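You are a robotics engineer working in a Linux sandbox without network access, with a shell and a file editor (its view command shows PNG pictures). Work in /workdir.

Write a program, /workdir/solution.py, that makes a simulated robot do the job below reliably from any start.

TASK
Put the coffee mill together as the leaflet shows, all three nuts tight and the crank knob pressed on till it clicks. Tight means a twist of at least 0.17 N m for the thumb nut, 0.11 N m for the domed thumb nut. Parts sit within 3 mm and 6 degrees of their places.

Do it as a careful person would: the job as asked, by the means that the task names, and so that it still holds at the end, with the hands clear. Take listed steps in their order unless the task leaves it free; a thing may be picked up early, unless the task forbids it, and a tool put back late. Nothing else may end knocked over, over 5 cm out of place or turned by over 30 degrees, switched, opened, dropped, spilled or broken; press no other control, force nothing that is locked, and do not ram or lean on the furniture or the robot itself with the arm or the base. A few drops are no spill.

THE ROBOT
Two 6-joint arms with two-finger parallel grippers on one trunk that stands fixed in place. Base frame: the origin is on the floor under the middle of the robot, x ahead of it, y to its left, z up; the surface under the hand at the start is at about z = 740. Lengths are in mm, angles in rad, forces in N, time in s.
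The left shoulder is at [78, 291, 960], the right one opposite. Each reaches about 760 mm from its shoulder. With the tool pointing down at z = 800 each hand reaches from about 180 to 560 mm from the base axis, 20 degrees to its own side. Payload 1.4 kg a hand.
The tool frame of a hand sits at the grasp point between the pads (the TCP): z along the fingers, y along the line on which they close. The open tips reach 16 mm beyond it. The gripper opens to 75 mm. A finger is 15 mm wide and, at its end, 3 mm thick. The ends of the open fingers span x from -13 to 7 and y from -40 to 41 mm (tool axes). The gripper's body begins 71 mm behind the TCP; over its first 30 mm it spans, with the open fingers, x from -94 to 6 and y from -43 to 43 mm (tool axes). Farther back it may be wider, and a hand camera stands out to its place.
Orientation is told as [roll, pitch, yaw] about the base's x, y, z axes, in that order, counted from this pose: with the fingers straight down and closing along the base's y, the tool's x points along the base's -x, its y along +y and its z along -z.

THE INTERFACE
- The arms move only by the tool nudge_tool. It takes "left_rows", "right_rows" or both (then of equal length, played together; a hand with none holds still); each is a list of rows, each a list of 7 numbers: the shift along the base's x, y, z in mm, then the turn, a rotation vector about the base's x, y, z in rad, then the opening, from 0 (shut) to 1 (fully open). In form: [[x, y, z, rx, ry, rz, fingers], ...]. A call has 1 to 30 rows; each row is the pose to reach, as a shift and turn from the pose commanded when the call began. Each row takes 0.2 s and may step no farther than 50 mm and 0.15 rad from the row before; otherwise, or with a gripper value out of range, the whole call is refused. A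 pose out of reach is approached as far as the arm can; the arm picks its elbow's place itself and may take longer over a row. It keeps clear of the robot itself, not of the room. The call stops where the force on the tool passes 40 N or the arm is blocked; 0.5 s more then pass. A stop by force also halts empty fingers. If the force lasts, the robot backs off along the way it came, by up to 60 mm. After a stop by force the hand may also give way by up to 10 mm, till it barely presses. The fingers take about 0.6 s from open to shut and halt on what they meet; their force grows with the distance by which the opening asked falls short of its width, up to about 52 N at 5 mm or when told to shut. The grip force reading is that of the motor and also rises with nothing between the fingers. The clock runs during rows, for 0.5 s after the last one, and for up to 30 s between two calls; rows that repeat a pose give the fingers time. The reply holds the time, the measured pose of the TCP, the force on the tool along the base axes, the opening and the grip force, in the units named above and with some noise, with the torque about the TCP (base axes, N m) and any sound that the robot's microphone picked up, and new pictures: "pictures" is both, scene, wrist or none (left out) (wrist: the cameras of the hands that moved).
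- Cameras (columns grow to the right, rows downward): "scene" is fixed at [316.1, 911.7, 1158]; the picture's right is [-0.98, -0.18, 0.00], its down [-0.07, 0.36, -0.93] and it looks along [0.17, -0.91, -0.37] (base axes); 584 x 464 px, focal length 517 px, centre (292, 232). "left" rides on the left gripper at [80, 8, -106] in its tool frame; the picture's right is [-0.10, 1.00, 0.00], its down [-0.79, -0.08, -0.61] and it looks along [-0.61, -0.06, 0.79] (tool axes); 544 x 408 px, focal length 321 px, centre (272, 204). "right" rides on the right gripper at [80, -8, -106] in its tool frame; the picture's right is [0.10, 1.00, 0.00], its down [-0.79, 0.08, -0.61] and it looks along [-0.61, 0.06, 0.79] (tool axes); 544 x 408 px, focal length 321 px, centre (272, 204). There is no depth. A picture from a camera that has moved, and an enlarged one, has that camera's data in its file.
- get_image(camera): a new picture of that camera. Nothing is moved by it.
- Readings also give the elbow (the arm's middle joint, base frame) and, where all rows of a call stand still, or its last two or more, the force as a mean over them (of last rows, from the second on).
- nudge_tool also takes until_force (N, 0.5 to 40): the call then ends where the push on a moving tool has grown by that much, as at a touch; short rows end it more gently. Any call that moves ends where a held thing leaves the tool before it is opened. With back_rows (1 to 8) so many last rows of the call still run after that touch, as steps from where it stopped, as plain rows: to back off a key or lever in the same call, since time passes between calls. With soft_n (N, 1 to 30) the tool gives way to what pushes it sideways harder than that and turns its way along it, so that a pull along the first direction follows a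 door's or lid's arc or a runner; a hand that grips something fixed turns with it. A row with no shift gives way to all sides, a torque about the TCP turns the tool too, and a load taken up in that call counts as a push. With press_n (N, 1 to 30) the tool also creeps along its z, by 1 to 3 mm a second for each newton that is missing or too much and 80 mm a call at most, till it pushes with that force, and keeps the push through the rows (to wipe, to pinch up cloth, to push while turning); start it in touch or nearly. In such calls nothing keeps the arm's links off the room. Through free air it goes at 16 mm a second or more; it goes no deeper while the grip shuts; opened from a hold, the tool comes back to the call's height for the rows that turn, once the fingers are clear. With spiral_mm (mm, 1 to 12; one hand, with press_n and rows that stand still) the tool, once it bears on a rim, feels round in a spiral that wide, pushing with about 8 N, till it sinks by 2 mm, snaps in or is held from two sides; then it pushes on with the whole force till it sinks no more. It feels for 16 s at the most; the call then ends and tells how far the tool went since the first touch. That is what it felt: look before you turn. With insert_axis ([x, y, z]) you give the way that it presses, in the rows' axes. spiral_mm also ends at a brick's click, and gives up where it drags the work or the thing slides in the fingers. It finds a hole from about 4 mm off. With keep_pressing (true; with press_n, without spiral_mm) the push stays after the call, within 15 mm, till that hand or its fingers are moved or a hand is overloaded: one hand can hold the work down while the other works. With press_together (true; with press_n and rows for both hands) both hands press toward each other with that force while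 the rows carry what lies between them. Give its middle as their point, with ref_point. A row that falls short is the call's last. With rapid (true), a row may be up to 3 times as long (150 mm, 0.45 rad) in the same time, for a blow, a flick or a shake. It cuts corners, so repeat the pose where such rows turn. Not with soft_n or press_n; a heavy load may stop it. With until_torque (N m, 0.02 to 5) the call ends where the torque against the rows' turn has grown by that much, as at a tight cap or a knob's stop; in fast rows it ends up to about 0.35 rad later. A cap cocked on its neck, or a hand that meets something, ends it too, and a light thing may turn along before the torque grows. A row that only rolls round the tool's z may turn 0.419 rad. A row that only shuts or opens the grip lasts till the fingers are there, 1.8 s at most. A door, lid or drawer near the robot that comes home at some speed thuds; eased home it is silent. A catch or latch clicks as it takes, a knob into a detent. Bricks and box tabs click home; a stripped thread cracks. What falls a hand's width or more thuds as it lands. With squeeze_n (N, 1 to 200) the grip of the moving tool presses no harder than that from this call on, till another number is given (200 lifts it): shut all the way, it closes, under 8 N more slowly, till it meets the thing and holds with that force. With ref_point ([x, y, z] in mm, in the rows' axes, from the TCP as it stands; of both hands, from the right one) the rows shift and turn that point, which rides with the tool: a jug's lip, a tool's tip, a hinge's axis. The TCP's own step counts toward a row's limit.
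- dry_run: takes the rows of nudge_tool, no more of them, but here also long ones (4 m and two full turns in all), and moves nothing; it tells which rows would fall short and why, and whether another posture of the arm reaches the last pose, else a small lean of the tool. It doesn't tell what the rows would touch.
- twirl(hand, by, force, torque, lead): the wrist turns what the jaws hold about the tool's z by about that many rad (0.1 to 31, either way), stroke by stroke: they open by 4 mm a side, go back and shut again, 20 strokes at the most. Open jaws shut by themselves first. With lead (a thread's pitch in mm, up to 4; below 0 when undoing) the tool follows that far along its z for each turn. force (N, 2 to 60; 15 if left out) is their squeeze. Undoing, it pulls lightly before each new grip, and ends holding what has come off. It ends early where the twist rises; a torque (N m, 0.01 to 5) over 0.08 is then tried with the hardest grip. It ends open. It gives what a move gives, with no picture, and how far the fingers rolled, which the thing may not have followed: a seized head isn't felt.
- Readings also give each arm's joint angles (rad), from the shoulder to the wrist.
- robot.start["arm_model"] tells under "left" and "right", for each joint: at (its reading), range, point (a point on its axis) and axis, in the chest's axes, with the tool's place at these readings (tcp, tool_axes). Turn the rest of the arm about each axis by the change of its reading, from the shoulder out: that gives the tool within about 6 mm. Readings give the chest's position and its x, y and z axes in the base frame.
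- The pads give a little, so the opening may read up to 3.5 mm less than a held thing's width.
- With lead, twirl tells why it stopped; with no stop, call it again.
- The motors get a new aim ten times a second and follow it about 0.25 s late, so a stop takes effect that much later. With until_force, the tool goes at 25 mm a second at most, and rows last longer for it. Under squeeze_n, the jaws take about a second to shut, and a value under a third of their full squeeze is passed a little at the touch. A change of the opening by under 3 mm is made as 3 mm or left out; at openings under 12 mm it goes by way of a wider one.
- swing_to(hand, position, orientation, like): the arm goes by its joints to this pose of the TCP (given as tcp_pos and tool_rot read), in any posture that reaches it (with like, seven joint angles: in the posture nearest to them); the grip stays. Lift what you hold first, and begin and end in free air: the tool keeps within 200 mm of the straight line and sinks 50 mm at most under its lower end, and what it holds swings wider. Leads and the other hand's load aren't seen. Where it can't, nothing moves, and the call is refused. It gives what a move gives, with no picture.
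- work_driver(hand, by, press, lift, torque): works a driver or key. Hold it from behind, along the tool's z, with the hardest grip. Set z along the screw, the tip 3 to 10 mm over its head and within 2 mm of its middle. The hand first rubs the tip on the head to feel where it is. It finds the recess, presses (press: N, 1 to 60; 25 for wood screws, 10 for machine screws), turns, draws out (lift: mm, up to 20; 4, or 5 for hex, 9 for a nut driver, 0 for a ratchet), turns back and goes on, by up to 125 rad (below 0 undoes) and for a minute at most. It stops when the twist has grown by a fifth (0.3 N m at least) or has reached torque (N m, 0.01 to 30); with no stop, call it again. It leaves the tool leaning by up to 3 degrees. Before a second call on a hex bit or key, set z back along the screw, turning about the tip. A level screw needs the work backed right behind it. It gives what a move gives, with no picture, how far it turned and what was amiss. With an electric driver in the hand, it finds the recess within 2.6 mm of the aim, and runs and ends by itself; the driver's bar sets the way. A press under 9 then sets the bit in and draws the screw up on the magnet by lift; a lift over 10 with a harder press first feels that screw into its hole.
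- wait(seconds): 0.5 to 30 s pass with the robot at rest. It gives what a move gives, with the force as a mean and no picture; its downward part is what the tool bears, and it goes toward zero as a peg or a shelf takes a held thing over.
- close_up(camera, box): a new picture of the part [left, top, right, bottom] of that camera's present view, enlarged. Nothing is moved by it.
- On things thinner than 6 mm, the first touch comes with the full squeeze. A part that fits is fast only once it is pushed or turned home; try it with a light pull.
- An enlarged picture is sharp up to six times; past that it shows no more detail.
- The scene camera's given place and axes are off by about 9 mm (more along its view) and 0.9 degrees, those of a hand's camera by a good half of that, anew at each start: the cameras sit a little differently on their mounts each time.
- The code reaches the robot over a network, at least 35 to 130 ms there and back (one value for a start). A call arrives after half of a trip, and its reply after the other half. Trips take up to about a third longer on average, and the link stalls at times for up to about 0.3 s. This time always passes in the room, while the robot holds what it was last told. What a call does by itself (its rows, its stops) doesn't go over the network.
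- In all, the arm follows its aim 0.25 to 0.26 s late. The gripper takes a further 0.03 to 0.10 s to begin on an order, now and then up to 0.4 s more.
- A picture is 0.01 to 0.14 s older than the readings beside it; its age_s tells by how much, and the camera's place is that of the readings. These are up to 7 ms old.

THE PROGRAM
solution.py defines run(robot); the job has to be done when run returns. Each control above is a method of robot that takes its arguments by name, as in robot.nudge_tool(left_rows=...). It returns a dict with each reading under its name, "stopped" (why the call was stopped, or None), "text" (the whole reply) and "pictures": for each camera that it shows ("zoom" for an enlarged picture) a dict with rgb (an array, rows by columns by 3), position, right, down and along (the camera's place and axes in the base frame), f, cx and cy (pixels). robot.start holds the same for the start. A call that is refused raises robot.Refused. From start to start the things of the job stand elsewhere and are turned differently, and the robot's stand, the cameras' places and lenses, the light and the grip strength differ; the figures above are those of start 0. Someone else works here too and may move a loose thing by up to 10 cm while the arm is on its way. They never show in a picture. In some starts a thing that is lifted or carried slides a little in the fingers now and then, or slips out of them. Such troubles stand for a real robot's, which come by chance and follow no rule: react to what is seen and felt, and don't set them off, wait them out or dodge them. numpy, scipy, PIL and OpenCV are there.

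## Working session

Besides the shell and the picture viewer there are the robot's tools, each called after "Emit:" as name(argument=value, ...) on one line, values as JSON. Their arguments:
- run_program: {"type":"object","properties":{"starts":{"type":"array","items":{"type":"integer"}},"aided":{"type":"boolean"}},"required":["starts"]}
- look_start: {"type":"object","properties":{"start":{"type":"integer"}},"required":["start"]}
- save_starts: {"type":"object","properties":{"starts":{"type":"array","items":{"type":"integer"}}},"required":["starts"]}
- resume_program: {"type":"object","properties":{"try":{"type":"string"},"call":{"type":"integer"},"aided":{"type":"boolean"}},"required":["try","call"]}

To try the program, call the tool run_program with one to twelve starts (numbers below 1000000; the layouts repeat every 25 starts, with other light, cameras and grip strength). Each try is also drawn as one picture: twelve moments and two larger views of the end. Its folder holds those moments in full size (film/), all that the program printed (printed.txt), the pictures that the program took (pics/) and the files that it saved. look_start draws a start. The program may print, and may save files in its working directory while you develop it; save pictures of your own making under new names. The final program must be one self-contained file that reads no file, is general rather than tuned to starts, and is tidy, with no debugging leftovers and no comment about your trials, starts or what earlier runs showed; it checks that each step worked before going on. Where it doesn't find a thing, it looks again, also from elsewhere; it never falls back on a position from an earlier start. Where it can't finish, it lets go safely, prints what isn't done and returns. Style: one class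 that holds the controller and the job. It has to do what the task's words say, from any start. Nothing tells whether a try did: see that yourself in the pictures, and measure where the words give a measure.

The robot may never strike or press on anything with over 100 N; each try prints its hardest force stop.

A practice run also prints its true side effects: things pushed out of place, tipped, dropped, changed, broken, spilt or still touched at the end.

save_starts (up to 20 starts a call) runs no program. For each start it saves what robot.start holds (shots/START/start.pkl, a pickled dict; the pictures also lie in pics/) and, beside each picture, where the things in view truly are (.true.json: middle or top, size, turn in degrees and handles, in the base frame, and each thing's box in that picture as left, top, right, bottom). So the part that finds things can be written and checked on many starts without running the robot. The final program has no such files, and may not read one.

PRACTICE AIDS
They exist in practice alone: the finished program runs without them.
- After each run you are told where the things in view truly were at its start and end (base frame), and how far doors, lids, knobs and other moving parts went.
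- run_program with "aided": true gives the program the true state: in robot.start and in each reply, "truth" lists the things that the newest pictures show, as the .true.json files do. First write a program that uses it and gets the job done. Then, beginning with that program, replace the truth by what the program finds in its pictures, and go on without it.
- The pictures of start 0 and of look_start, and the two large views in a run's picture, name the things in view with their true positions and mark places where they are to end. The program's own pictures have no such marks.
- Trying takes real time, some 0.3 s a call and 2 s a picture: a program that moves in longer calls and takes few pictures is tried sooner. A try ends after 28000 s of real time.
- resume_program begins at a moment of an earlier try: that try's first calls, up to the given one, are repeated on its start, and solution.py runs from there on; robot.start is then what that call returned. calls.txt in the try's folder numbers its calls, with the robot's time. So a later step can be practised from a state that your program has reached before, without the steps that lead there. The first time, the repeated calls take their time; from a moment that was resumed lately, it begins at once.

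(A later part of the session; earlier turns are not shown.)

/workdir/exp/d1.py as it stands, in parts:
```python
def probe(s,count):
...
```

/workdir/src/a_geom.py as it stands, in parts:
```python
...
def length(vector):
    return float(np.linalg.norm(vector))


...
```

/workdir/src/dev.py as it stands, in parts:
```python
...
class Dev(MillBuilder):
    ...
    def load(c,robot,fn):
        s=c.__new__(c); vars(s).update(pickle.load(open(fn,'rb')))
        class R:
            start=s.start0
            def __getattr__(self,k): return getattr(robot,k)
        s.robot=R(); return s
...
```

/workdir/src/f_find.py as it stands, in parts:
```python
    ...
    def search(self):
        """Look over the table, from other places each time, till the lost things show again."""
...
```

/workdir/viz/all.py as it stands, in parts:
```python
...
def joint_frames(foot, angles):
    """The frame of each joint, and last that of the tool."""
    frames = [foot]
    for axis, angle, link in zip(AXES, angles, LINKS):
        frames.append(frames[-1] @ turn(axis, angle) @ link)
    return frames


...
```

```bash
cd /workdir; cat src/b_arm.py src/d_core.py src/e_plan.py
```

```text
# ---------------------------------------------------------------- the arms

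AXES = [2, 1, 1, 1, 0, 2]
LINKS = [shift(20, 0, 0), shift(0, 0, 264), shift(245, 0, 60), shift(0, 0, -74), np.eye(4),
         shift(-44, 0, -166.3) @ turn(1, math.pi)]
LOWEST = np.array([-2.5, -1.536, -1.536, -3.107, -1.536, -2.06])
HIGHEST = np.array([2.5, 2.059, 1.483, -0.035, 1.536, 2.06])
# How far a joint's aim must lead it, forward and backward, before friction lets it follow.
LEAD_UP = np.array([6, 13, 12.5, 9, 9.3, 6.6]) * 1e-3
LEAD_DOWN = np.array([6.3, 21, 14, 10, 6.6, 6]) * 1e-3
# The joints' stiffness, in N mm per rad.
STIFFNESS = np.array([80, 80, 80, 40, 10, 5]) * 1e3
# Backlash between a joint's reading and its link; gravity takes up most of it in the middle joints.
PLAY = np.array([4, 0, 1, 1, 3, 2]) * 1e-3
# An arm's calibration: shift and tilt of its foot, zero of each joint, place of the camera.
CALIBRATION_MEAN = np.r_[0, 0, 0, 0, -0.015, np.zeros(12)]
CALIBRATION_SPREAD = np.r_[[6] * 3, [0.012] * 2, [0.03] * 6, [4.5] * 3, [0.005] * 3]


def joint_frames(foot, angles):
    """The frame of each joint, and last that of the tool."""
    frames = [foot]
    for axis, angle, link in zip(AXES, angles, LINKS):
        frames.append(frames[-1] @ turn(axis, angle) @ link)
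    return frames


def joint_angles(foot, tool):
    """The angles that put the tool at this pose, and how far they stay inside their range."""
    wrist = inverse(foot) @ tool @ inverse(LINKS[5])
    x, y, z = wrist[:3, 3]
    swing = math.atan2(y, x)
    r = turn(2, -swing) @ wrist
    pitch = math.atan2(r[0, 2], r[2, 2])
    out, up = math.hypot(x, y) - 20 + 74 * math.sin(pitch), z + 74 * math.cos(pitch)
    upper, fore, span = 264, math.hypot(245, 60), math.hypot(out, up)
    cos = (span ** 2 - upper ** 2 - fore ** 2) / (2 * upper * fore)
    bend = math.acos(max(-1, min(0.998, cos)))
    shoulder = math.atan2(out, up) - math.atan2(fore * math.sin(bend), upper + fore * math.cos(bend))
    elbow = bend - math.atan2(245, 60)
    angles = np.array([swing, shoulder, elbow, pitch - shoulder - elbow,
                       -math.asin(max(-1, min(1, r[1, 2]))), math.atan2(r[1, 0], r[1, 1])])
    room = min((angles - LOWEST).min(), (HIGHEST - angles).min(), (upper + fore + 3 - span) / 100)
    return angles, room


def joint_effects(frames, point):
    """The twist of a point on the hand for a turn of each joint, as columns."""
    axes = np.array([f[:3, axis] for f, axis in zip(frames, AXES)])
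    pivots = np.array([f[:3, 3] for f in frames[:6]])
    return np.r_[np.cross(axes, point - pivots).T, axes.T]


def rigid_effects(pivot, axes, point):
    """The twist of a point for shifts along, and turns about, axes through a pivot, as columns."""
    return np.block([[axes, np.cross(axes.T, point - pivot).T], [np.zeros((3, 3)), axes]])


def joint_leads(angles, way):
    """How far each aim must lead its joint; the shoulder's friction grows with the arm's reach."""
    reach = joint_frames(np.eye(4), angles)[4][:2, 3]
    return np.where(way > 0, LEAD_UP, -LEAD_DOWN) * np.r_[1, np.clip(length(reach) / 325, 0.75, 1.5), np.ones(4)]


def true_foot(arm):
    return displaced(arm.foot, np.r_[arm.calibration[:5], 0])


def camera_mount(arm):
    return displaced(arm.mount, arm.calibration[11:])


def link_angles(arm, readings, push):
    return readings + arm.calibration[5:11] - PLAY * push


def body_distance(points):
    """The least distance from the points to the robot's platform and the feet of its arms."""
    x, y, z = points[:, 0], np.abs(points[:, 1]), points[:, 2]
    platform = np.linalg.norm(np.maximum([x - 160, y - 430, z - 838], 0), axis=0)
    foot = np.linalg.norm(np.maximum([np.hypot(x - 60, y - 300) - 55, z - 973], 0), axis=0)
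    return min(platform.min(), foot.min())


def behind_platform(points, eye):
    """Which of the points the edge of the robot's platform hides from the eye."""
    share = (838 - eye[2]) / np.minimum(points[..., 2] - eye[2], -1e-3)
    return (share > 0) & (share < 1) & (eye[0] + share * (points[..., 0] - eye[0]) < 172)


@functools.lru_cache(maxsize=None)
def hand_hulls(opening):
    """The hand as convex pieces in the tool frame: corner points and face planes of each."""
    def slab(x0, x1, y0, y1, z0, z1):
        return list(itertools.product((x0, x1), (y0, y1), (z0, z1)))
    # Sections of a finger: z, far edge, and thickness at the near and at the far edge.
    sections = [(15.5, -4.5, 2.3, 2.3), (-12.7, -28, 7.5, 5), (-36, -50, 17, 8), (-49, -94, 23, 12),
                (-57, -94, 23, 23)]
    pieces = []
    for side in (-1, 1):
        for pair in zip(sections, sections[1:]):
            pieces.append([(x, side * (opening / 2 + w), z) for z, far, near_w, far_w in pair
                           for x, w in ((8, 0), (8, near_w), (far, 0), (far, far_w))])
    pieces += [slab(-96, 8, -44, 44, -90, -57), slab(-94, -10, -35, 35, -200, -90),
               slab(-10, 99, -24, 24, -126, -88)]
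    return [Record(corners=np.array(p, float), planes=np.unique(ConvexHull(p).equations.round(5), axis=0))
            for p in pieces]


def hull_distance(hulls, points):
    """The least distance, or a little less, from the pieces to any of the points."""
    least = 60.0
    for hull in hulls:
        low, high = hull.corners.min(0) - least, hull.corners.max(0) + least
        near = points[((points > low - 1) & (points < high + 1)).all(1)]
        if len(near):
            least = min(least, max(0.0, (near @ hull.planes[:, :3].T + hull.planes[:, 3]).max(1).min()))
    return least


def behind_hulls(hulls, points, eye, margin):
    """Which of the points one of the pieces hides from the eye."""
    hidden = np.zeros(len(points), bool)
    for hull in hulls:
        at_point = points @ hull.planes[:, :3].T + hull.planes[:, 3] - margin
        rate = hull.planes[:, :3] @ eye + hull.planes[:, 3] - margin - at_point
        crossing = -at_point / np.where(np.abs(rate) < 1e-9, 1e-9, rate)
        enter = np.where(rate < 0, crossing, 0).max(1)
        leave = np.where(rate >= 0, crossing, 1).min(1)
        hidden |= np.maximum(enter, 0) < np.minimum(leave, 1)
    return hidden




# ---------------------------------------------------------------- the controller and the job

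class Setback(Exception):
    """A step did not work out."""


class MillBuilder:
    def __init__(self, robot):
        self.robot = robot
        self.arms = [self.make_arm(side, sign) for side, sign in (('left', 1), ('right', -1))]
        self.things = {}
        self.bench = None
        self.back = math.inf
        self.sites = {}
        self.disturbed = False
        self.setbacks = 0
        self.dice = np.random.default_rng(0)
        self.take_readings(robot.start)
        for arm in self.arms:
            arm.aim = arm.readings.copy()
            arm.asked = arm.opening

    def make_arm(self, side, sign):
        start = self.robot.start
        foot = np.add(start['arm_model'][side]['point'][0], start['chest position'])
        return Record(side=side, sign=sign, foot=shift(foot[0], foot[1], start['chest position'][2]),
                      mount=inverse(tool_pose(start, side)) @ camera_pose(start['pictures'][side]),
                      calibration=CALIBRATION_MEAN.copy(), push=np.zeros(6), doubt=np.full(6, 0.002 ** 2), fingers=None,
                      weight=0.0, sag=np.zeros(6), held=None, grasp=None, grip=None, origin=None, retreat=None)

    # ------------------------------------------------------------ talking to the robot

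    def call(self, control, **arguments):
        try:
            reply = getattr(self.robot, control)(**arguments)
        except self.robot.Refused as refusal:
            raise Setback(f'{control} was refused: {refusal}') from None
        self.take_readings(reply)
        return reply

    def take_readings(self, reply):
        for arm in self.arms:
            if f'{arm.side}_tcp_pos' in reply:
                arm.readings = joint_angles(arm.foot, tool_pose(reply, arm.side))[0]
                arm.opening = reply[f'{arm.side}_opening']
                arm.twist = reply[f'{arm.side}_wrist_torque'][2]

    def angles(self, arm):
        return link_angles(arm, arm.readings, arm.push)

    def hand(self, arm, angles=None):
        """The hand's true pose, as far as the calibration knows it."""
        return joint_frames(true_foot(arm), self.angles(arm) if angles is None else angles)[-1]

    def solve(self, arm, pose):
        return joint_angles(true_foot(arm), pose)

    def other(self, arm):
        return self.arms[arm is self.arms[0]]

    # ------------------------------------------------------------ moving

    def drive(self, arm, path, opening=None, touching=False, rest=1, **options):
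        """Lead the links through a list of joint angles, allowing for friction and backlash."""
        opening = arm.asked if opening is None else opening
        last, aim, aims = self.angles(arm), arm.aim, []
        origin, push, way = arm.readings.copy(), arm.push.copy(), np.zeros(6)
        expected, pace = arm.readings, 0.0
        for target in path:
            moving = np.abs(target - last) > 2e-4
            back = moving & (np.sign(target - last) == -way)
            origin[back], push[back] = expected[back], way[back]
            way = np.where(moving, np.sign(target - last), way)
            pace = max(0.6 * pace, np.abs(target - last).max())
            last = np.where(moving, target, last)
            expected = np.where(moving, target - arm.calibration[5:11] + way * PLAY, expected)
            goal = np.where(moving, expected + joint_leads(target, way), aim)
            step = twist_between(joint_frames(arm.foot, aim)[-1], joint_frames(arm.foot, goal)[-1])
            count = 1 + int(max(length(step[:3]) / 46, length(step[3:]) / 0.14) / (3 if options.get('rapid') else 1))
            aims += [aim + (goal - aim) * (i + 1) / count for i in range(count)]
            aim = goal
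        aims += aims[-1:] * rest
        for first in range(0, len(aims), 30):
            reply = self.send(arm, aims[first:first + 30], opening, **options)
        moved = arm.readings - origin
        arm.push = np.clip(push + moved / np.maximum(PLAY, 1e-4), -1, 1)
        arm.doubt = arm.doubt + 0.0005 ** 2 + (0.004 * min(1, np.abs(moved[1:5]).max())) ** 2
        if not touching:
            gain = (np.abs(moved) > 0.006) * arm.doubt / (arm.doubt + (0.003 + 0.1 * pace) ** 2)
            arm.aim, arm.doubt = arm.aim + gain * (arm.readings - expected), arm.doubt * (1 - gain)
        return reply

    def sag(self, arm, aim):
        """How far the weight that the hand bears bends each joint."""
        frames = joint_frames(arm.foot, aim)
        middle = carry(frames[-1] @ arm.grasp, arm.held.shape.middle) if arm.held else np.zeros(3)
        return arm.weight * joint_effects(frames, middle)[2] / STIFFNESS

    def send(self, arm, aims, opening, **options):
        start = joint_frames(arm.foot, arm.aim + arm.sag)[-1]
        rows = [twist_between(start, joint_frames(arm.foot, aim + self.sag(arm, aim))[-1]).tolist()
                + [float(min(opening / 75, 1))] for aim in aims]
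        reply = self.call('nudge_tool', **{f'{arm.side}_rows': rows}, **options)
        arm.aim, arm.sag, arm.asked = aims[-1], self.sag(arm, aims[-1]), opening
        if reply['stopped'] or 'out of reach' in reply['text'] or 'would meet' in reply['text']:
            arm.aim, arm.doubt = arm.readings - arm.sag, arm.doubt + 0.015 ** 2
            raise Setback(reply['stopped'] or f'the {arm.side} arm fell short')
        return reply

    def bear(self, arm, weight):
        """Take up or give up a weight; the aim is less sure after that."""
        change, arm.weight = abs(weight - arm.weight), weight
        arm.doubt = arm.doubt + (0.002 + 0.001 * change) ** 2
        self.send(arm, [arm.aim] * (3 if change > 2 else 1), arm.asked)

    def line(self, arm, start, end, pace):
        """Joint angles along the straight way between two poses of the hand, or None if out of reach."""
        twist = twist_between(start, end)
        count = 1 + int(max(length(twist[:3]) / pace, length(twist[3:]) / 0.1))
        solved = [self.solve(arm, displaced(start, twist * (i + 1) / count)) for i in range(count)]
        return [angles for angles, _ in solved] if min(room for _, room in solved) > -0.01 else None

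    def go(self, arm, goal, pace, **options):
        """Move the hand straight to the goal, by `pace` mm a row."""
        path = self.line(arm, self.hand(arm), goal, pace)
        if path is None:
            raise Setback(f'the {arm.side} hand cannot reach its goal')
        return self.drive(arm, path, **options)

    def arrive(self, arm, goal):
        """Go slowly to a goal nearby, and make up for what the joints' friction leaves of the way."""
        aim = goal
        for _ in range(3):
            self.go(arm, aim, 4)
            miss = (goal - self.hand(arm))[:3, 3]
            if abs(miss[2]) < 2 and length(miss[:2]) < 3:
                return
            aim = shift(*0.6 * miss) @ aim

    def follow(self, arm, poses, **options):
        solved = [self.solve(arm, pose) for pose in poses]
        if min(room for _, room in solved) < -0.01:
            raise Setback(f'the {arm.side} hand cannot reach its goal')
        return self.drive(arm, [angles for angles, _ in solved], **options)

    def grip(self, arm, opening, **options):
        return self.send(arm, [arm.aim], opening, **options)

    # ------------------------------------------------------------ what is known of the things

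    def add(self, name, pose):
        kind = name.split()[-1]
        self.things[name] = Record(name=name, kind=kind, shape=SHAPES[kind], pose=pose, host=None, seat=None,
                                   lost=False, done=False, turned=0.0, decoys=[])
        return self.things[name]

    def put(self, thing, pose, host=None):
        """Note where a thing is, and on what; whatever rides on it goes along."""
        thing.pose, thing.host = pose, host
        thing.seat = inverse(host.pose) @ pose if host else None
        for rider in self.things.values():
            if rider.host is thing:
                self.put(rider, pose @ rider.seat, thing)

    def lose(self, thing):
        thing.lost = self.disturbed = True
        thing.decoys.append(thing.pose[:2, 3].copy())
        self.put(thing, thing.pose)

    def doubts(self, thing, pose):
        """How often a thing has been missed at this place."""
        return sum(length(pose[:2, 3] - decoy) < 12 for decoy in thing.decoys)

    def parts(self):
        return [self.things[name] for name in FITTINGS]

    def family(self, thing):
        """The thing and all that rides on it."""
        return [thing] + [member for rider in self.things.values() if rider.host is thing
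                          for member in self.family(rider)]

    def body(self, thing):
        return [(member.shape, inverse(thing.pose) @ member.pose) for member in self.family(thing)]

    def scenery(self, *left_out):
        """The (shape, pose) of everything but the families of the given things."""
        for arm in self.arms:
            if arm.held:
                self.put(arm.held, self.hand(arm) @ arm.grasp)
        names = {member.name for thing in left_out for member in self.family(thing)}
        return [(thing.shape, thing.pose) for thing in self.things.values() if thing.name not in names]

    def loose(self):
        """The things that stand on the table by themselves."""
        return [thing for thing in self.things.values()
                if thing.host is None and not any(arm.held is thing for arm in self.arms)]

    # ------------------------------------------------------------ keeping clear

    def cloud(self, *left_out):
        """Points on all things but the given ones."""
        return np.concatenate([np.zeros((1, 3))] + [carry(pose, shape.skin) for shape, pose in self.scenery(*left_out)])

    def partner_cloud(self, arm):
        partner = self.other(arm)
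        return carry(self.hand(partner), np.concatenate([
            np.linspace(a, b, 5) for hull in hand_hulls(round(partner.opening))
            for a, b in itertools.combinations(hull.corners, 2)]))

    def leaflet_distance(self, points):
        """The leaflet leans back from just behind the farthest part."""
        return ((self.back - points[:, 0]) * math.cos(25 * DEG) + (points[:, 2] - TABLE) * math.sin(25 * DEG)).min()

    def clearance(self, arm, pose, opening, cloud):
        """How far the hand stays from the cloud, the table and the leaflet; -1 where the arm cannot go."""
        angles, room = self.solve(arm, pose)
        if room < 0.04:
            return -1.0
        hulls = hand_hulls(round(opening))
        corners = np.concatenate([hull.corners for hull in hulls[:-1]])
        read = joint_frames(arm.foot, angles - arm.calibration[5:11])[-1]
        if body_distance(carry(read, corners)) < 22 or body_distance(carry(read, arm.mount[None, :3, 3])) < 30:
            return -1.0
        bulk = carry(pose, np.r_[corners[corners[:, 2] < -30], hulls[-1].corners])
        near = cloud[(np.abs(cloud - carry(pose, (-20, 0, -90))) < 190).all(1)]
        return min(hull_distance(hulls, carry(inverse(pose), near)), bulk[:, 2].min() - TABLE,
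                   self.leaflet_distance(bulk))

    def load_clearance(self, arm, pose, tree):
        """How far the held thing stays from the points of the tree and from the rest; -1 if it leans too far."""
        if arm.held is None:
            return 60.0
        pose = pose @ arm.grasp
        if arm.held.kind == 'case' and lean_of(pose) > 12 * DEG:
            return -1.0
        skin = np.concatenate([carry(pose @ place, shape.skin[::3]) for shape, place in self.body(arm.held)])
        return min(tree.query(skin, distance_upper_bound=60)[0].min(), skin[:, 2].min() - TABLE,
                   body_distance(skin), self.leaflet_distance(skin), 60)

    def routes(self, arm, start, goal):
        """Ways between two sets of joint angles, the lowest first: up, across and down."""
        def lifted(angles, height):
            pose = self.hand(arm, angles)
            for rise in np.arange(height, 0, -10):
                path = self.line(arm, pose, raised(pose, rise), 15)
                if path and self.solve(arm, raised(pose, rise))[1] > 0.05:
                    return [angles] + path
            return [angles]

        def between(a, b):
            return list(np.linspace(a, b, 2 + int(np.abs(b - a).max() / 0.04)))[1:]

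        heights = (0, 40, 80, 130, 190)
        ups, downs = {h: lifted(start, h) for h in heights}, {h: lifted(goal, h)[::-1] for h in heights}
        options = [(up + down + 900 * swing, up, down, swing) for up in heights for down in heights
                   for swing in (0, 0.12, 0.25, 0.4)]
        for _, up, down, swing in sorted(options):
            first, last = ups[up], downs[down]
            a, b = first[-1] - swing * np.eye(6)[1], last[0] - swing * np.eye(6)[1]
            yield first + between(first[-1], a) + between(a, b) + between(b, last[0]) + last[1:]
            straight = None if swing else self.line(arm, self.hand(arm, a), self.hand(arm, b), 15)
            if straight:
                yield first + straight + last[1:]

    def travel(self, arm, goal, opening=None, **options):
        """Move the hand, with what it holds, to the goal by a way that keeps clear of everything."""
        opening = arm.asked if opening is None else opening
        width = arm.opening if arm.held else opening
        cloud = np.r_[self.cloud(*[arm.held] if arm.held else []), self.partner_cloud(arm)]
        tree = cKDTree(cloud)
        start, (end, _) = self.angles(arm), self.solve(arm, goal)
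        known = {}

        def free(angles):
            key = angles.round(3).tobytes()
            if key not in known:
                pose = self.hand(arm, angles)
                known[key] = pose[:3, 3], min(self.clearance(arm, pose, width, cloud),
                                              self.load_clearance(arm, pose, tree))
            return known[key]

        def safe(angles, margin):
            position, room = free(angles)
            return room >= min(margin, *[max(min(gap, 0), gap - 2) + 0.2 * max(0.0, length(position - place) - 30)
                                         for place, gap in (free(start), free(end))])

        for margin in (22, 12, 6) if free(end)[1] >= 0 else ():
            for path in self.routes(arm, start, end):
                if all(safe(angles, margin) for angles in path[::4] + path):
                    return self.drive(arm, self.thinned(arm, path), opening, **options)
        raise Setback(f'no clear way for the {arm.side} hand')

    def thinned(self, arm, path):
        """As few of the path's steps as keep the hand's pace moderate."""
        kept, last = [], self.hand(arm, path[0])
        for angles in path[1:-1]:
            pose = self.hand(arm, angles)
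            step = twist_between(last, pose)
            if length(step[:3]) > 22 or length(step[3:]) > 0.075:
                kept.append(angles)
                last = pose
        last = kept[-1] if kept else path[0]
        return kept + [last + (path[-1] - last) * share for share in (0.55, 0.85, 1)]

    def park(self, arm):
        place = shift(240, 430 * arm.sign, 985) @ pointing(0.5 * arm.sign, 0.1)
        if length(self.hand(arm)[:3, 3] - place[:3, 3]) > 40:
            self.travel(arm, place)
```

```bash
cd /workdir; cat exp/d1.py; cat src/dev.py; cat tools/lg.sh
```

```text
def probe(s,count):
    rng=np.random.default_rng(int(abs(s.robot.start['left_tcp_pos'][0])*1000)%99991); out=[]
    while len(out)<count:
        arm=s.arms[int(rng.random()<.6)]; level=arm.sign<0 and rng.random()<.7
        if level: goal=shift(rng.uniform(200,360),rng.uniform(-60,140),rng.uniform(850,930))@pointing(rng.uniform(10,130)*DEG,rng.uniform(65,88)*DEG)@turn(2,rng.choice([0,-1,1])*math.pi/2)
        else: goal=shift(rng.uniform(175,270),arm.sign*rng.uniform(-100,480),rng.uniform(750,800))@pointing(rng.uniform(-130,130)*DEG,rng.uniform(-20,45)*DEG)
        q,room=joint_angles(arm.foot,goal); q1,room1=joint_angles(arm.foot,shift(50,0,110)@goal)
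        if min(room,room1)<.05: continue
        Q=list(np.linspace(arm.readings,q1,11)[1:])+list(np.linspace(q1,q,21)[1:]); S=joint_frames(arm.foot,arm.readings)[-1]
        rows=[twist_between(S,joint_frames(arm.foot,a)[-1]).tolist()+[.5] for a in Q]
        try: r=s.robot.dry_run(**{arm.side+'_rows':rows})['text']
        except s.robot.Refused as e: r='REF '+str(e)
        out.append((arm.side,arm.foot,Q,r))
    pickle.dump(out,open('probe.pkl','wb'))
def run(robot):
    s=Dev(robot)
    try:
        probe(s,40)
        s.survey(); s.attempt(s.things['drawer'],s.finish_drawer); s.save('end')
    except Exception: s.log('CRASH',traceback.format_exc()); print(traceback.format_exc()[-300:])
    s.log('END',f'cpu {time.process_time()-s.cpu:.0f}'); s.scene(s.things['case'].pose[:3,3]+(0,0,50),130); s.log(*[n+s.tr(n) for n in ('case','drawer')])


# ================= dev harness =================
import pickle, time, os, re, traceback
import sys, types
sys.modules['devmod']=types.ModuleType('devmod'); sys.modules['devmod'].Record=Record; Record.__module__='devmod'
np.set_printoptions(precision=1,suppress=True,linewidth=190)
TN={'coffee mill case':'case','mill drawer':'drawer','grinding ring':'ring','spindle':'spindle','hopper':'hopper','hopper lid':'lid','bush':'bush','setting wheel':'wheel','crank':'crank','washer':'washer','thumb nut':'nut','domed thumb nut':'dome','crank knob':'knob'}
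def tpose(t):
    T=standing(*t['centre'][:2],t['foot_top_z'][0],t['yaw']*DEG)
    return T@shift(-41.6,0,0) if t['name']=='crank' else T
def ps(T): return f"({T[0,3]:.1f},{T[1,3]:.1f},{T[2,3]:.1f} y{yaw_of(T)/DEG:.1f} t{T[0,2]/DEG:.1f},{T[1,2]/DEG:.1f})"
def hs(T): return f"({T[0,3]:.0f},{T[1,3]:.0f},{T[2,3]:.0f} y{math.atan2(-T[0,1],T[1,1])/DEG:.0f} p{math.acos(min(1,-T[2,2]))/DEG:.0f})"
def drawn(view,items,others=()):
    im=view.rgb[...,::-1].copy()
    for p in outline(view,items,np.eye(4),others,7).pixels: cv2.circle(im,(int(p[0]*16-8),int(p[1]*16-8)),12,(0,255,0),-1,cv2.LINE_AA,4)
    return im
def packed(p): return {**p,'rgb':cv2.imencode('.png',np.asarray(p['rgb']))[1]}
LOG=[None]
class Dev(MillBuilder):
    n=0; t=0; depth=0; quiet=False
    def __init__(s,robot):
        s.truth={}; super().__init__(robot); s.note(robot.start); s.cpu=time.process_time()
    def log(s,*a):
        if LOG[0] is None: LOG[0]=open('log.txt','a')
        print(f'[{s.n} {s.t:.0f}s]'+' '*s.depth,*a,file=LOG[0],flush=True)
    def note(s,r):
        seen={}
        for t in r.get('truth') or ():
            if t['name'] in TN: seen.setdefault(TN[t['name']],{})[tuple(t['centre'])]=t
        for k,v in seen.items(): s.truth[k]=(s.n,list(v.values()))
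    def tr(s,name):
        n,l=s.truth.get(name.split()[-1],(0,[]))
        return f'T@{s.n-n}'+''.join(f"({t['centre'][0]:.0f},{t['centre'][1]:.0f},{t['foot_top_z'][0]:.0f} y{t['yaw']:.0f} t{t['tilt']:.0f})" for t in l)
    def call(s,control,**a):
        try: r=super().call(control,**a)
        except Setback as e: s.log('REFUSED',e); raise
        s.n+=1; s.t=r.get('time_s',s.t); s.last={k:v for k,v in r.items() if k!='pictures'}; s.note(r)
        extra=[l for l in r['text'].split('\n') if not re.match(r'(left|right)_|time_s|chest|(left|right) joints allow|truth',l) and l.strip()] if control not in('close_up','get_image','dry_run') else []
        if r.get('stopped') or extra: s.log('!!',control,r.get('stopped'),str(extra)[:300])
        return r
    def save(s,tag):
        d={k:v for k,v in vars(s).items() if k!='robot'}; st=getattr(s,'start0',None) or s.robot.start
        d['start0']={'pictures':{k:{**p,'rgb':np.zeros_like(p['rgb'])} for k,p in st['pictures'].items()}}
        pickle.dump(d,open(f'ck_{s.n:04d}_{tag}.pkl','wb'))
    @classmethod
    def load(c,robot,fn):
        s=c.__new__(c); vars(s).update(pickle.load(open(fn,'rb')))
        class R:
            start=s.start0
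            def __getattr__(self,k): return getattr(robot,k)
        s.robot=R(); return s
    def sight_among(s,arm,thing,poses,spread):
        p=super().sight_among(arm,thing,poses,spread)
        s.log('scan',arm.side[0],thing.name,p is not None and (ps(p),(inverse(thing.host.pose)@p)[:3,3]),s.tr(thing.name))
        if s.lastview is not None: cv2.imwrite(f'v{s.n:04d}_scan_{thing.kind}.jpg',drawn(s.lastview,[(sh,(thing.pose if p is None else p)@q) for sh,q in s.body(thing)],s.scenery(thing)),[1,80])
        s.lastview=None; return p
    def look_at(s,*a):
        v=super().look_at(*a); Dev.lastview=v; vars(s).pop('lastview',None); return v
    def match(s,view,thing,radius,spread,widths=(4,3,2,.8),starts=24):
        f=super().match(view,thing,radius,spread,widths,starts)
        if len(widths)==4:
            d=twist_between(thing.pose,f.pose)*[1,1,1,57,57,57]
            s.log('see',view.arm.side[0],thing.name+('*' if view.arm.held is thing else ''),f'{f.support:.2f}/{f.count}','d',d,ps(f.pose),s.tr(thing.name))
            cv2.imwrite(f'v{s.n:04d}_{thing.kind}.jpg',drawn(view,[(sh,f.pose@p) for sh,p in s.body(thing)],s.scenery(thing)),[1,80])
        elif len(widths)==2 and f.count>=20 and f.support<.5:
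            s.log('review',thing.name,f'{f.support:.2f}/{f.count}',ps(thing.pose),s.tr(thing.name))
            cv2.imwrite(f'v{s.n:04d}_review_{thing.kind}.jpg',drawn(view,s.scenery()),[1,80])
        return f
    def find(s,t,views):
        r=super().find(t,views); s.log('find',t.name,'/'.join(f'{x*100:.0f}' for x in sorted([x[0] for x in r],reverse=True)[:3]),'LOST' if t.lost else '',ps(t.pose),s.tr(t.name)); return r
    def take_stock(s,views):
        s.keep(views,'survey'); super().take_stock(views)
    def keep(s,views,tag):
        st=s.robot.start
        pickle.dump(dict(start={**{k:v for k,v in st.items() if k!='pictures'},'pictures':{k:packed(p) for k,p in st['pictures'].items()}},truth=[t for n,l in s.truth.values() for t in l]+(st.get('truth') or []),
            log=[dict(side=v.arm.side,pic=packed(v.picture),push=v.push,opening=v.opening) for v in views]),open(tag+'.pkl','wb'))
    def look(s,arm,picture=None):
        picture=picture or s.call('get_image',camera=arm.side)['pictures'][arm.side]
        v=super().look(arm,picture); v.picture=picture; return v
    def attempt(s,thing,step):
        s.save(thing.name.replace(' ','')); s.log('=====',thing.name,f'cpu {time.process_time()-s.cpu:.0f}')
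        def logged(t):
            try: return step(t)
            except Setback as e: s.log('SETBACK',thing.name,e,'<',' '.join(f.name for f in traceback.extract_tb(e.__traceback__)[1:] if f.name!='wrapper')); raise
        return super().attempt(thing,logged)
    def follow(s,arm,poses,**k):
        r=super().follow(arm,poses,**k)
        if k.get('rapid') and k.get('touching'): s.log('stroke',f'Tz {arm.twist} op {arm.opening}',hs(s.hand(arm)))
        return r
    def withdraw(s,arm):
        if not(arm.held and arm.retreat is not None): return super().withdraw(arm)
        goal=s.solve(arm,arm.retreat)[0]; super().withdraw(arm); w=arm.weight; arm.weight=1; p=s.sag(arm,arm.aim); arm.weight=w
        s.log('weigh',arm.held.kind,w,'miss',(goal-s.angles(arm))*1e3,'perN',p*1e3)
    def sight_held(s,arm):
        super().sight_held(arm); s.scenery(); s.log('held',ps(arm.held.pose))
    def offset(s,arm,pose):
        o=super().offset(arm,pose)
        if getattr(s,'lastoff',None)!=s.n: s.log('at',o)
        s.lastoff=s.n; return o
    def grip(s,arm,opening,**k):
        r=super().grip(arm,opening,**k)
        if opening==0 and k.get('squeeze_n')!=30: s.log('grip',arm.side[0],k,arm.opening,hs(s.hand(arm)))
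        return r
    def scene(s,p,r=110):
        c=s.robot.start['pictures']['scene']; Y=np.array([c['right'],c['down'],c['along']])@(np.array(p)-c['position']); u,v=Y[:2]/Y[2]*c['f']+[c['cx'],c['cy']]; w=r*c['f']/Y[2]
        s.call('close_up',camera='scene',box=[int(max(0,u-w*1.26)),int(max(0,v-w)),int(min(584,u+w*1.26)),int(min(464,v+w))])
def traced(name,show=None,result=None):
    def wrapper(s,*a,**k):
        if show: s.log(name,show(s,*a,**k))
        s.depth+=1
        try: r=getattr(MillBuilder,name)(s,*a,**k)
        finally: s.depth-=1
        if result: s.log(name,'->',result(r))
        return r
    setattr(Dev,name,wrapper)
traced('pick',lambda s,arm,t,g:f'{arm.side} {t.name} {hs(t.pose@g.pose)}')
traced('set_down',lambda s,arm,p,h=None:ps(p))
traced('let_go',lambda s,arm,*a:hs(s.hand(arm)))
traced('relay',lambda s,t:t.name)
traced('search',lambda s:[t.name for t in s.things.values() if t.lost])
traced('choose_site',None,ps); traced('choose_dock',None,ps)
traced('slide_on',lambda s,arm,m,w,t:f'{w} {hs(s.hand(arm))}',str); traced('lower',lambda s,*a:'',str)
traced('caught',None,str); traced('sight_drawer',None,lambda r:round(r,1)); traced('free_arc',None,lambda r:np.array(r)/DEG)
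for name in('shut_drawer','tighten','take_crank','press_knob','confirm','tidy_up','put_drawer_in'): traced(name,lambda s,*a:'')
#!/bin/bash
# lg.sh run first last [width] : log lines by call number
awk -v a=$2 -v b=$3 '{n=substr($1,2)+0} n>=a&&n<=b' /workdir/runs/$1/log.txt | grep -v ' held (\|weigh\|lower $\|confirm' | sed -E 's/^\[([0-9]+) [0-9]+s\] */\1 /; s/T@0//; s/\[ +/[/g; s/  +/ /g; s/\{.squeeze_n.: ([0-9]+)\}/\1/; s/ d \[[^]]*\]//' | cut -c1-${4:-130} | awk '/ at \[/{sub(/^.* at /,""); printf "%s",$0; next} /stroke/{printf "%s ",$4; next} {print}'
```

```bash
cd /workdir; ls runs/043_start102 | head -40; python - <<'E'
import pickle,glob,collections,re
c=collections.Counter(); n=0
ex={}
for f in sorted(glob.glob('runs/043_start*/probe.pkl')):
    for side,foot,Q,r in pickle.load(open(f,'rb')):
        k=re.sub(r'[-\d.]+','#',r)[:260]; c[k]+=1; ex[k]=r; n+=1
print(n)
for k,v in c.most_common(8): print(v,ex[k][:700]);print()
E
grep -h -B3 -A1 "fell short" runs/043_start{102,104,113}/log.txt | cut -c1-330
```

```text
calls.txt
ck_0024_drawer.pkl
ck_0124_end.pkl
film
film.png
log.txt
pics
printed.txt
probe.pkl
solution.py
survey.pkl
v0028_dome.jpg
v0034_dome.jpg
v0036_dome.jpg
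v0042_dome.jpg
v0048_dome.jpg
v0051_dome.jpg
v0057_dome.jpg
v0059_dome.jpg
v0065_dome.jpg
v0068_case.jpg
v0074_case.jpg
v0076_case.jpg
v0082_case.jpg
v0085_drawer.jpg
v0091_drawer.jpg
v0093_drawer.jpg
v0094_case.jpg
v0101_case.jpg
v0110_case.jpg
v0111_scan_drawer.jpg
v0112_case.jpg
v0114_case.jpg
v0115_scan_drawer.jpg
v0116_case.jpg
v0122_case.jpg
v0123_scan_drawer.jpg
v0124_case.jpg
480
251 every row is in reach

11 right hand would fall short: row 30 (row 30: the arm would meet the robot's body; short by 6.0 mm and 0.0 rad; no clear posture reaches the last pose from here; it does with the tool turned by [-0.175, 0.192, 0.017] rad about the base axes)

10 left hand would fall short: row 30 (row 30: the arm would meet the robot's body; short by 7.0 mm and 0.0 rad; no clear posture reaches the last pose from here; it does with the tool turned by [-0.244, 0.087, 0.0] rad about the base axes)

9 left hand would fall short: row 28, 29, 30 (row 28: the arm would meet the robot's body; short by 6.0 mm and 0.0 rad; no clear posture reaches the last pose from here; it does with the tool turned by [-0.122, 0.175, -0.14] rad about the base axes)

8 right hand would fall short: row 28, 29, 30 (row 28: the arm would meet the robot's body; short by 6.0 mm and 0.0 rad; no clear posture reaches the last pose from here; it does with the tool turned by [-0.262, 0.454, 0.0] rad about the base axes)

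7 left hand would fall short: row 23, 24, 25, 26, 27, 28, 29, 30 (row 23: the arm would meet the robot's body; short by 4.0 mm and 0.0 rad; no clear posture reaches the last pose from here; it does with the tool turned by [-0.367, 0.349, -0.157] rad about the base axes)

7 left hand would fall short: row 4, 5, 6, 7, 8, 9, 10, 11, 12, 13, 14, 15, 16, 17, 18, 19, 20, 21, 22, 23, 24, 25, 26, 27, 28, 29, 30 (row 4: the arm would meet the other arm; short by 18.0 mm and 0.087 rad; no clear posture reaches the last pose from here)

7 left hand would fall short: row 26, 27, 28, 29, 30 (row 26: the arm would meet the robot's body; short by 4.0 mm and 0.0 rad; no clear posture reaches the last pose from here; it does with the tool turned by [0.035, 0.262, 0.0] rad about the base axes)

[36 114s]    see l dome* 0.94/277 d [-0.3 -0.   0.4 -0.2 -0.4  0. ] (294.2,299.6,780.2 y74.5 t-0.1,0.3) T@0(296,302,778 y-77 t1)
[36 114s]    held (294.2,299.6,780.2 y74.5 t-0.1,0.3)
[38 117s]    !! nudge_tool None ["left hand out of reach, approached as far as the arm can: row 2 (row 2: the arm would meet the robot's body; short by 4.0 mm and 0.0 rad)"]
[38 117s] SETBACK drawer the left arm fell short < finish_drawer put_drawer_in dock_case stand_case relay set_down go drive send
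[39 118s] grip l {'squeeze_n': 200} 22.6 (293,299,769 y-0 p14)
--
[24 64s]   pick left lid (316,276,769 y-0 p25)
[28 100s]    see l lid 0.90/601 d [-2.5  0.1  0.5  0.2  0.3 -0. ] (316.2,276.3,740.5 y-0.0 t0.3,-0.2) T@0(317,279,740 y-84 t0)
[29 102s]    !! nudge_tool None ["left hand out of reach, approached as far as the arm can: row 3 (row 3: the arm would meet the robot's body; short by 5.0 mm and 0.0 rad)"]
[29 102s] SETBACK drawer the left arm fell short < finish_drawer put_drawer_in dock_case stand_case relay pick go drive send
[31 105s] put_drawer_in 
--
[42 126s]   pick left drawer (235,94,790 y-148 p13)
[45 132s]    see l drawer 0.69/957 d [ 0.5  1.1  0.6 -0.   0.6  0.2] (214.2,125.2,740.6 y31.8 t0.6,0.0) T@0(219,123,740 y31 t0)
[47 136s]    !! nudge_tool None ["left hand out of reach, approached as far as the arm can: row 4 (row 4: the arm would meet the robot's body; short by 5.0 mm and 0.0 rad)"]
[47 136s] SETBACK drawer the left arm fell short < finish_drawer put_drawer_in fetch relay pick arrive go drive send
[49 139s] put_drawer_in 
--
[49 139s]   pick left drawer (236,95,790 y-148 p14)
[52 158s]    see l drawer 0.66/943 d [-1.9  1.2  0.3  0.4  0.4 -0.3] (212.3,126.4,740.9 y31.5 t1.0,-0.3) T@0(219,123,740 y31 t0)
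[54 162s]    !! nudge_tool None ["left hand out of reach, approached as far as the arm can: row 3 (row 3: the arm would meet the robot's body; short by 4.0 mm and 0.0 rad)"]
[54 162s] SETBACK drawer the left arm fell short < finish_drawer put_drawer_in fetch relay pick arrive go drive send
[56 164s] put_drawer_in 
--
[56 164s]   pick left drawer (234,96,790 y-149 p14)
[59 182s]    see l drawer 0.71/970 d [ 1.  -0.1 -0.5  0.3  0.  -0.2] (213.3,126.3,740.4 y31.3 t1.0,-0.6) T@0(219,123,740 y31 t0)
[61 186s]    !! nudge_tool None ["left hand out of reach, approached as far as the arm can: row 4 (row 4: the arm would meet the robot's body; short by 4.0 mm and 0.0 rad)"]
[61 186s] SETBACK drawer the left arm fell short < finish_drawer put_drawer_in fetch relay pick arrive go drive send
[63 188s] put_drawer_in 
```

```bash
cd /workdir; cat tools/b.sh; cat src/a_geom.py | sed -n 1,120p; cat > tools/t15.py <<'E'
import pickle,glob,re,sys,numpy as np
src=''.join(open(f).read() for f in sorted(glob.glob('/workdir/src/[a-c]_*.py')));exec(src)
np.set_printoptions(precision=0,suppress=True,linewidth=200)
B=[];OK=[]
for f in sorted(glob.glob('/workdir/runs/043_start*/probe.pkl')):
    for side,foot,Q,r in pickle.load(open(f,'rb')):
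        if r.startswith('every'): OK+=[(side,foot,q) for q in Q[9:]]; continue
        m=re.search(r'\(row (\d+): (.*?); short by ([\d.]+) mm and ([\d.]+)',r)
        if not m: print(r[:200]); continue
        k=int(m[1])-1
        OK+=[(side,foot,q) for q in Q[9:max(9,k-1)]]
        if 'body' in m[2] and k>0:
            a,b=[joint_frames(foot,Q[i])[-1] for i in (k-1,k)]; d=length(a[:3,3]-b[:3,3]); s=float(m[3])
            B.append((side,foot,Q[k]+(Q[k-1]-Q[k])*min(s/d,1.5),s,d,k,f))
pickle.dump((B,OK),open('/tmp/B.pkl','wb')); print(len(B),len(OK))
E
python tools/t15.py
```

```text
#!/bin/bash
# b.sh extra.py : dev build
cd /workdir; cat src/[a-z]_*.py src/dev.py "$@" > solution.py
"""Put the coffee mill together.

The parts are found by fitting their outlines to the hand cameras' pictures, and the same
pictures calibrate the arms.  Lengths are in mm, angles in rad, poses are 4 x 4 matrices.
"""
import copy
import functools
import itertools
import math

import cv2
import numpy as np
from scipy.spatial import ConvexHull, cKDTree
from scipy.spatial.transform import Rotation

TABLE = 740.0
DEG = math.pi / 180


class Record:
    """Named values that belong together."""

    def __init__(self, **values):
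        vars(self).update(values)


# ---------------------------------------------------------------- poses

def shift(x=0.0, y=0.0, z=0.0):
    pose = np.eye(4)
    pose[:3, 3] = x, y, z
    return pose


def turn(axis, angle):
    """A turn about the x, y or z axis (0, 1 or 2)."""
    i, j = (axis + 1) % 3, (axis + 2) % 3
    pose = np.eye(4)
    pose[i, i] = pose[j, j] = math.cos(angle)
    pose[j, i] = math.sin(angle)
    pose[i, j] = -pose[j, i]
    return pose


def placed(position, rotation):
    pose = shift(*position)
    pose[:3, :3] = rotation
    return pose


def standing(x, y, z, yaw=0.0):
    return shift(x, y, z) @ turn(2, yaw)


def inverse(pose):
    return placed(-pose[:3, :3].T @ pose[:3, 3], pose[:3, :3].T)


def carry(pose, points):
    return np.asarray(points, float) @ pose[:3, :3].T + pose[:3, 3]


def displaced(pose, twist):
    """The pose after a shift and a turn about its own origin, both in the outer axes."""
    rotation = cv2.Rodrigues(np.array(twist[3:], float))[0]
    return placed(pose[:3, 3] + twist[:3], rotation @ pose[:3, :3])


def twist_between(start, end):
    rotation = Rotation.from_matrix(end[:3, :3] @ start[:3, :3].T).as_rotvec()
    return np.r_[end[:3, 3] - start[:3, 3], rotation]


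def raised(pose, height):
    return shift(z=height) @ pose


def yaw_of(pose):
    return math.atan2(pose[1, 0] - pose[0, 1], pose[0, 0] + pose[1, 1])


def lean_of(pose):
    return math.acos(np.clip(pose[2, 2], -1, 1))


def upright(pose):
    return standing(*pose[:3, 3], yaw_of(pose))


def wrapped(angle, period=2 * math.pi):
    return (angle + period / 2) % period - period / 2


def length(vector):
    return float(np.linalg.norm(vector))


def both_axes(rotation):
    """Turns twists, where the rotation turns vectors."""
    return np.kron(np.eye(2), rotation)


def pointing(yaw=0.0, pitch=0.0, roll=0.0):
    """A hand's orientation: fingers down at zero, swung away from the camera by pitch."""
    return turn(2, yaw) @ turn(1, -pitch) @ turn(0, roll) @ turn(1, math.pi)


def tool_pose(reply, side):
    rotation = Rotation.from_euler('xyz', reply[f'{side}_tool_rot']).as_matrix()
    return placed(reply[f'{side}_tcp_pos'], rotation) @ pointing()


def camera_pose(picture):
    axes = np.array([picture[name] for name in ('right', 'down', 'along')]).T
    return placed(picture['position'], Rotation.from_matrix(axes).as_matrix())


# ---------------------------------------------------------------- solids

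def box(x0, x1, y0, y1, z0, z1):
130 7118
```

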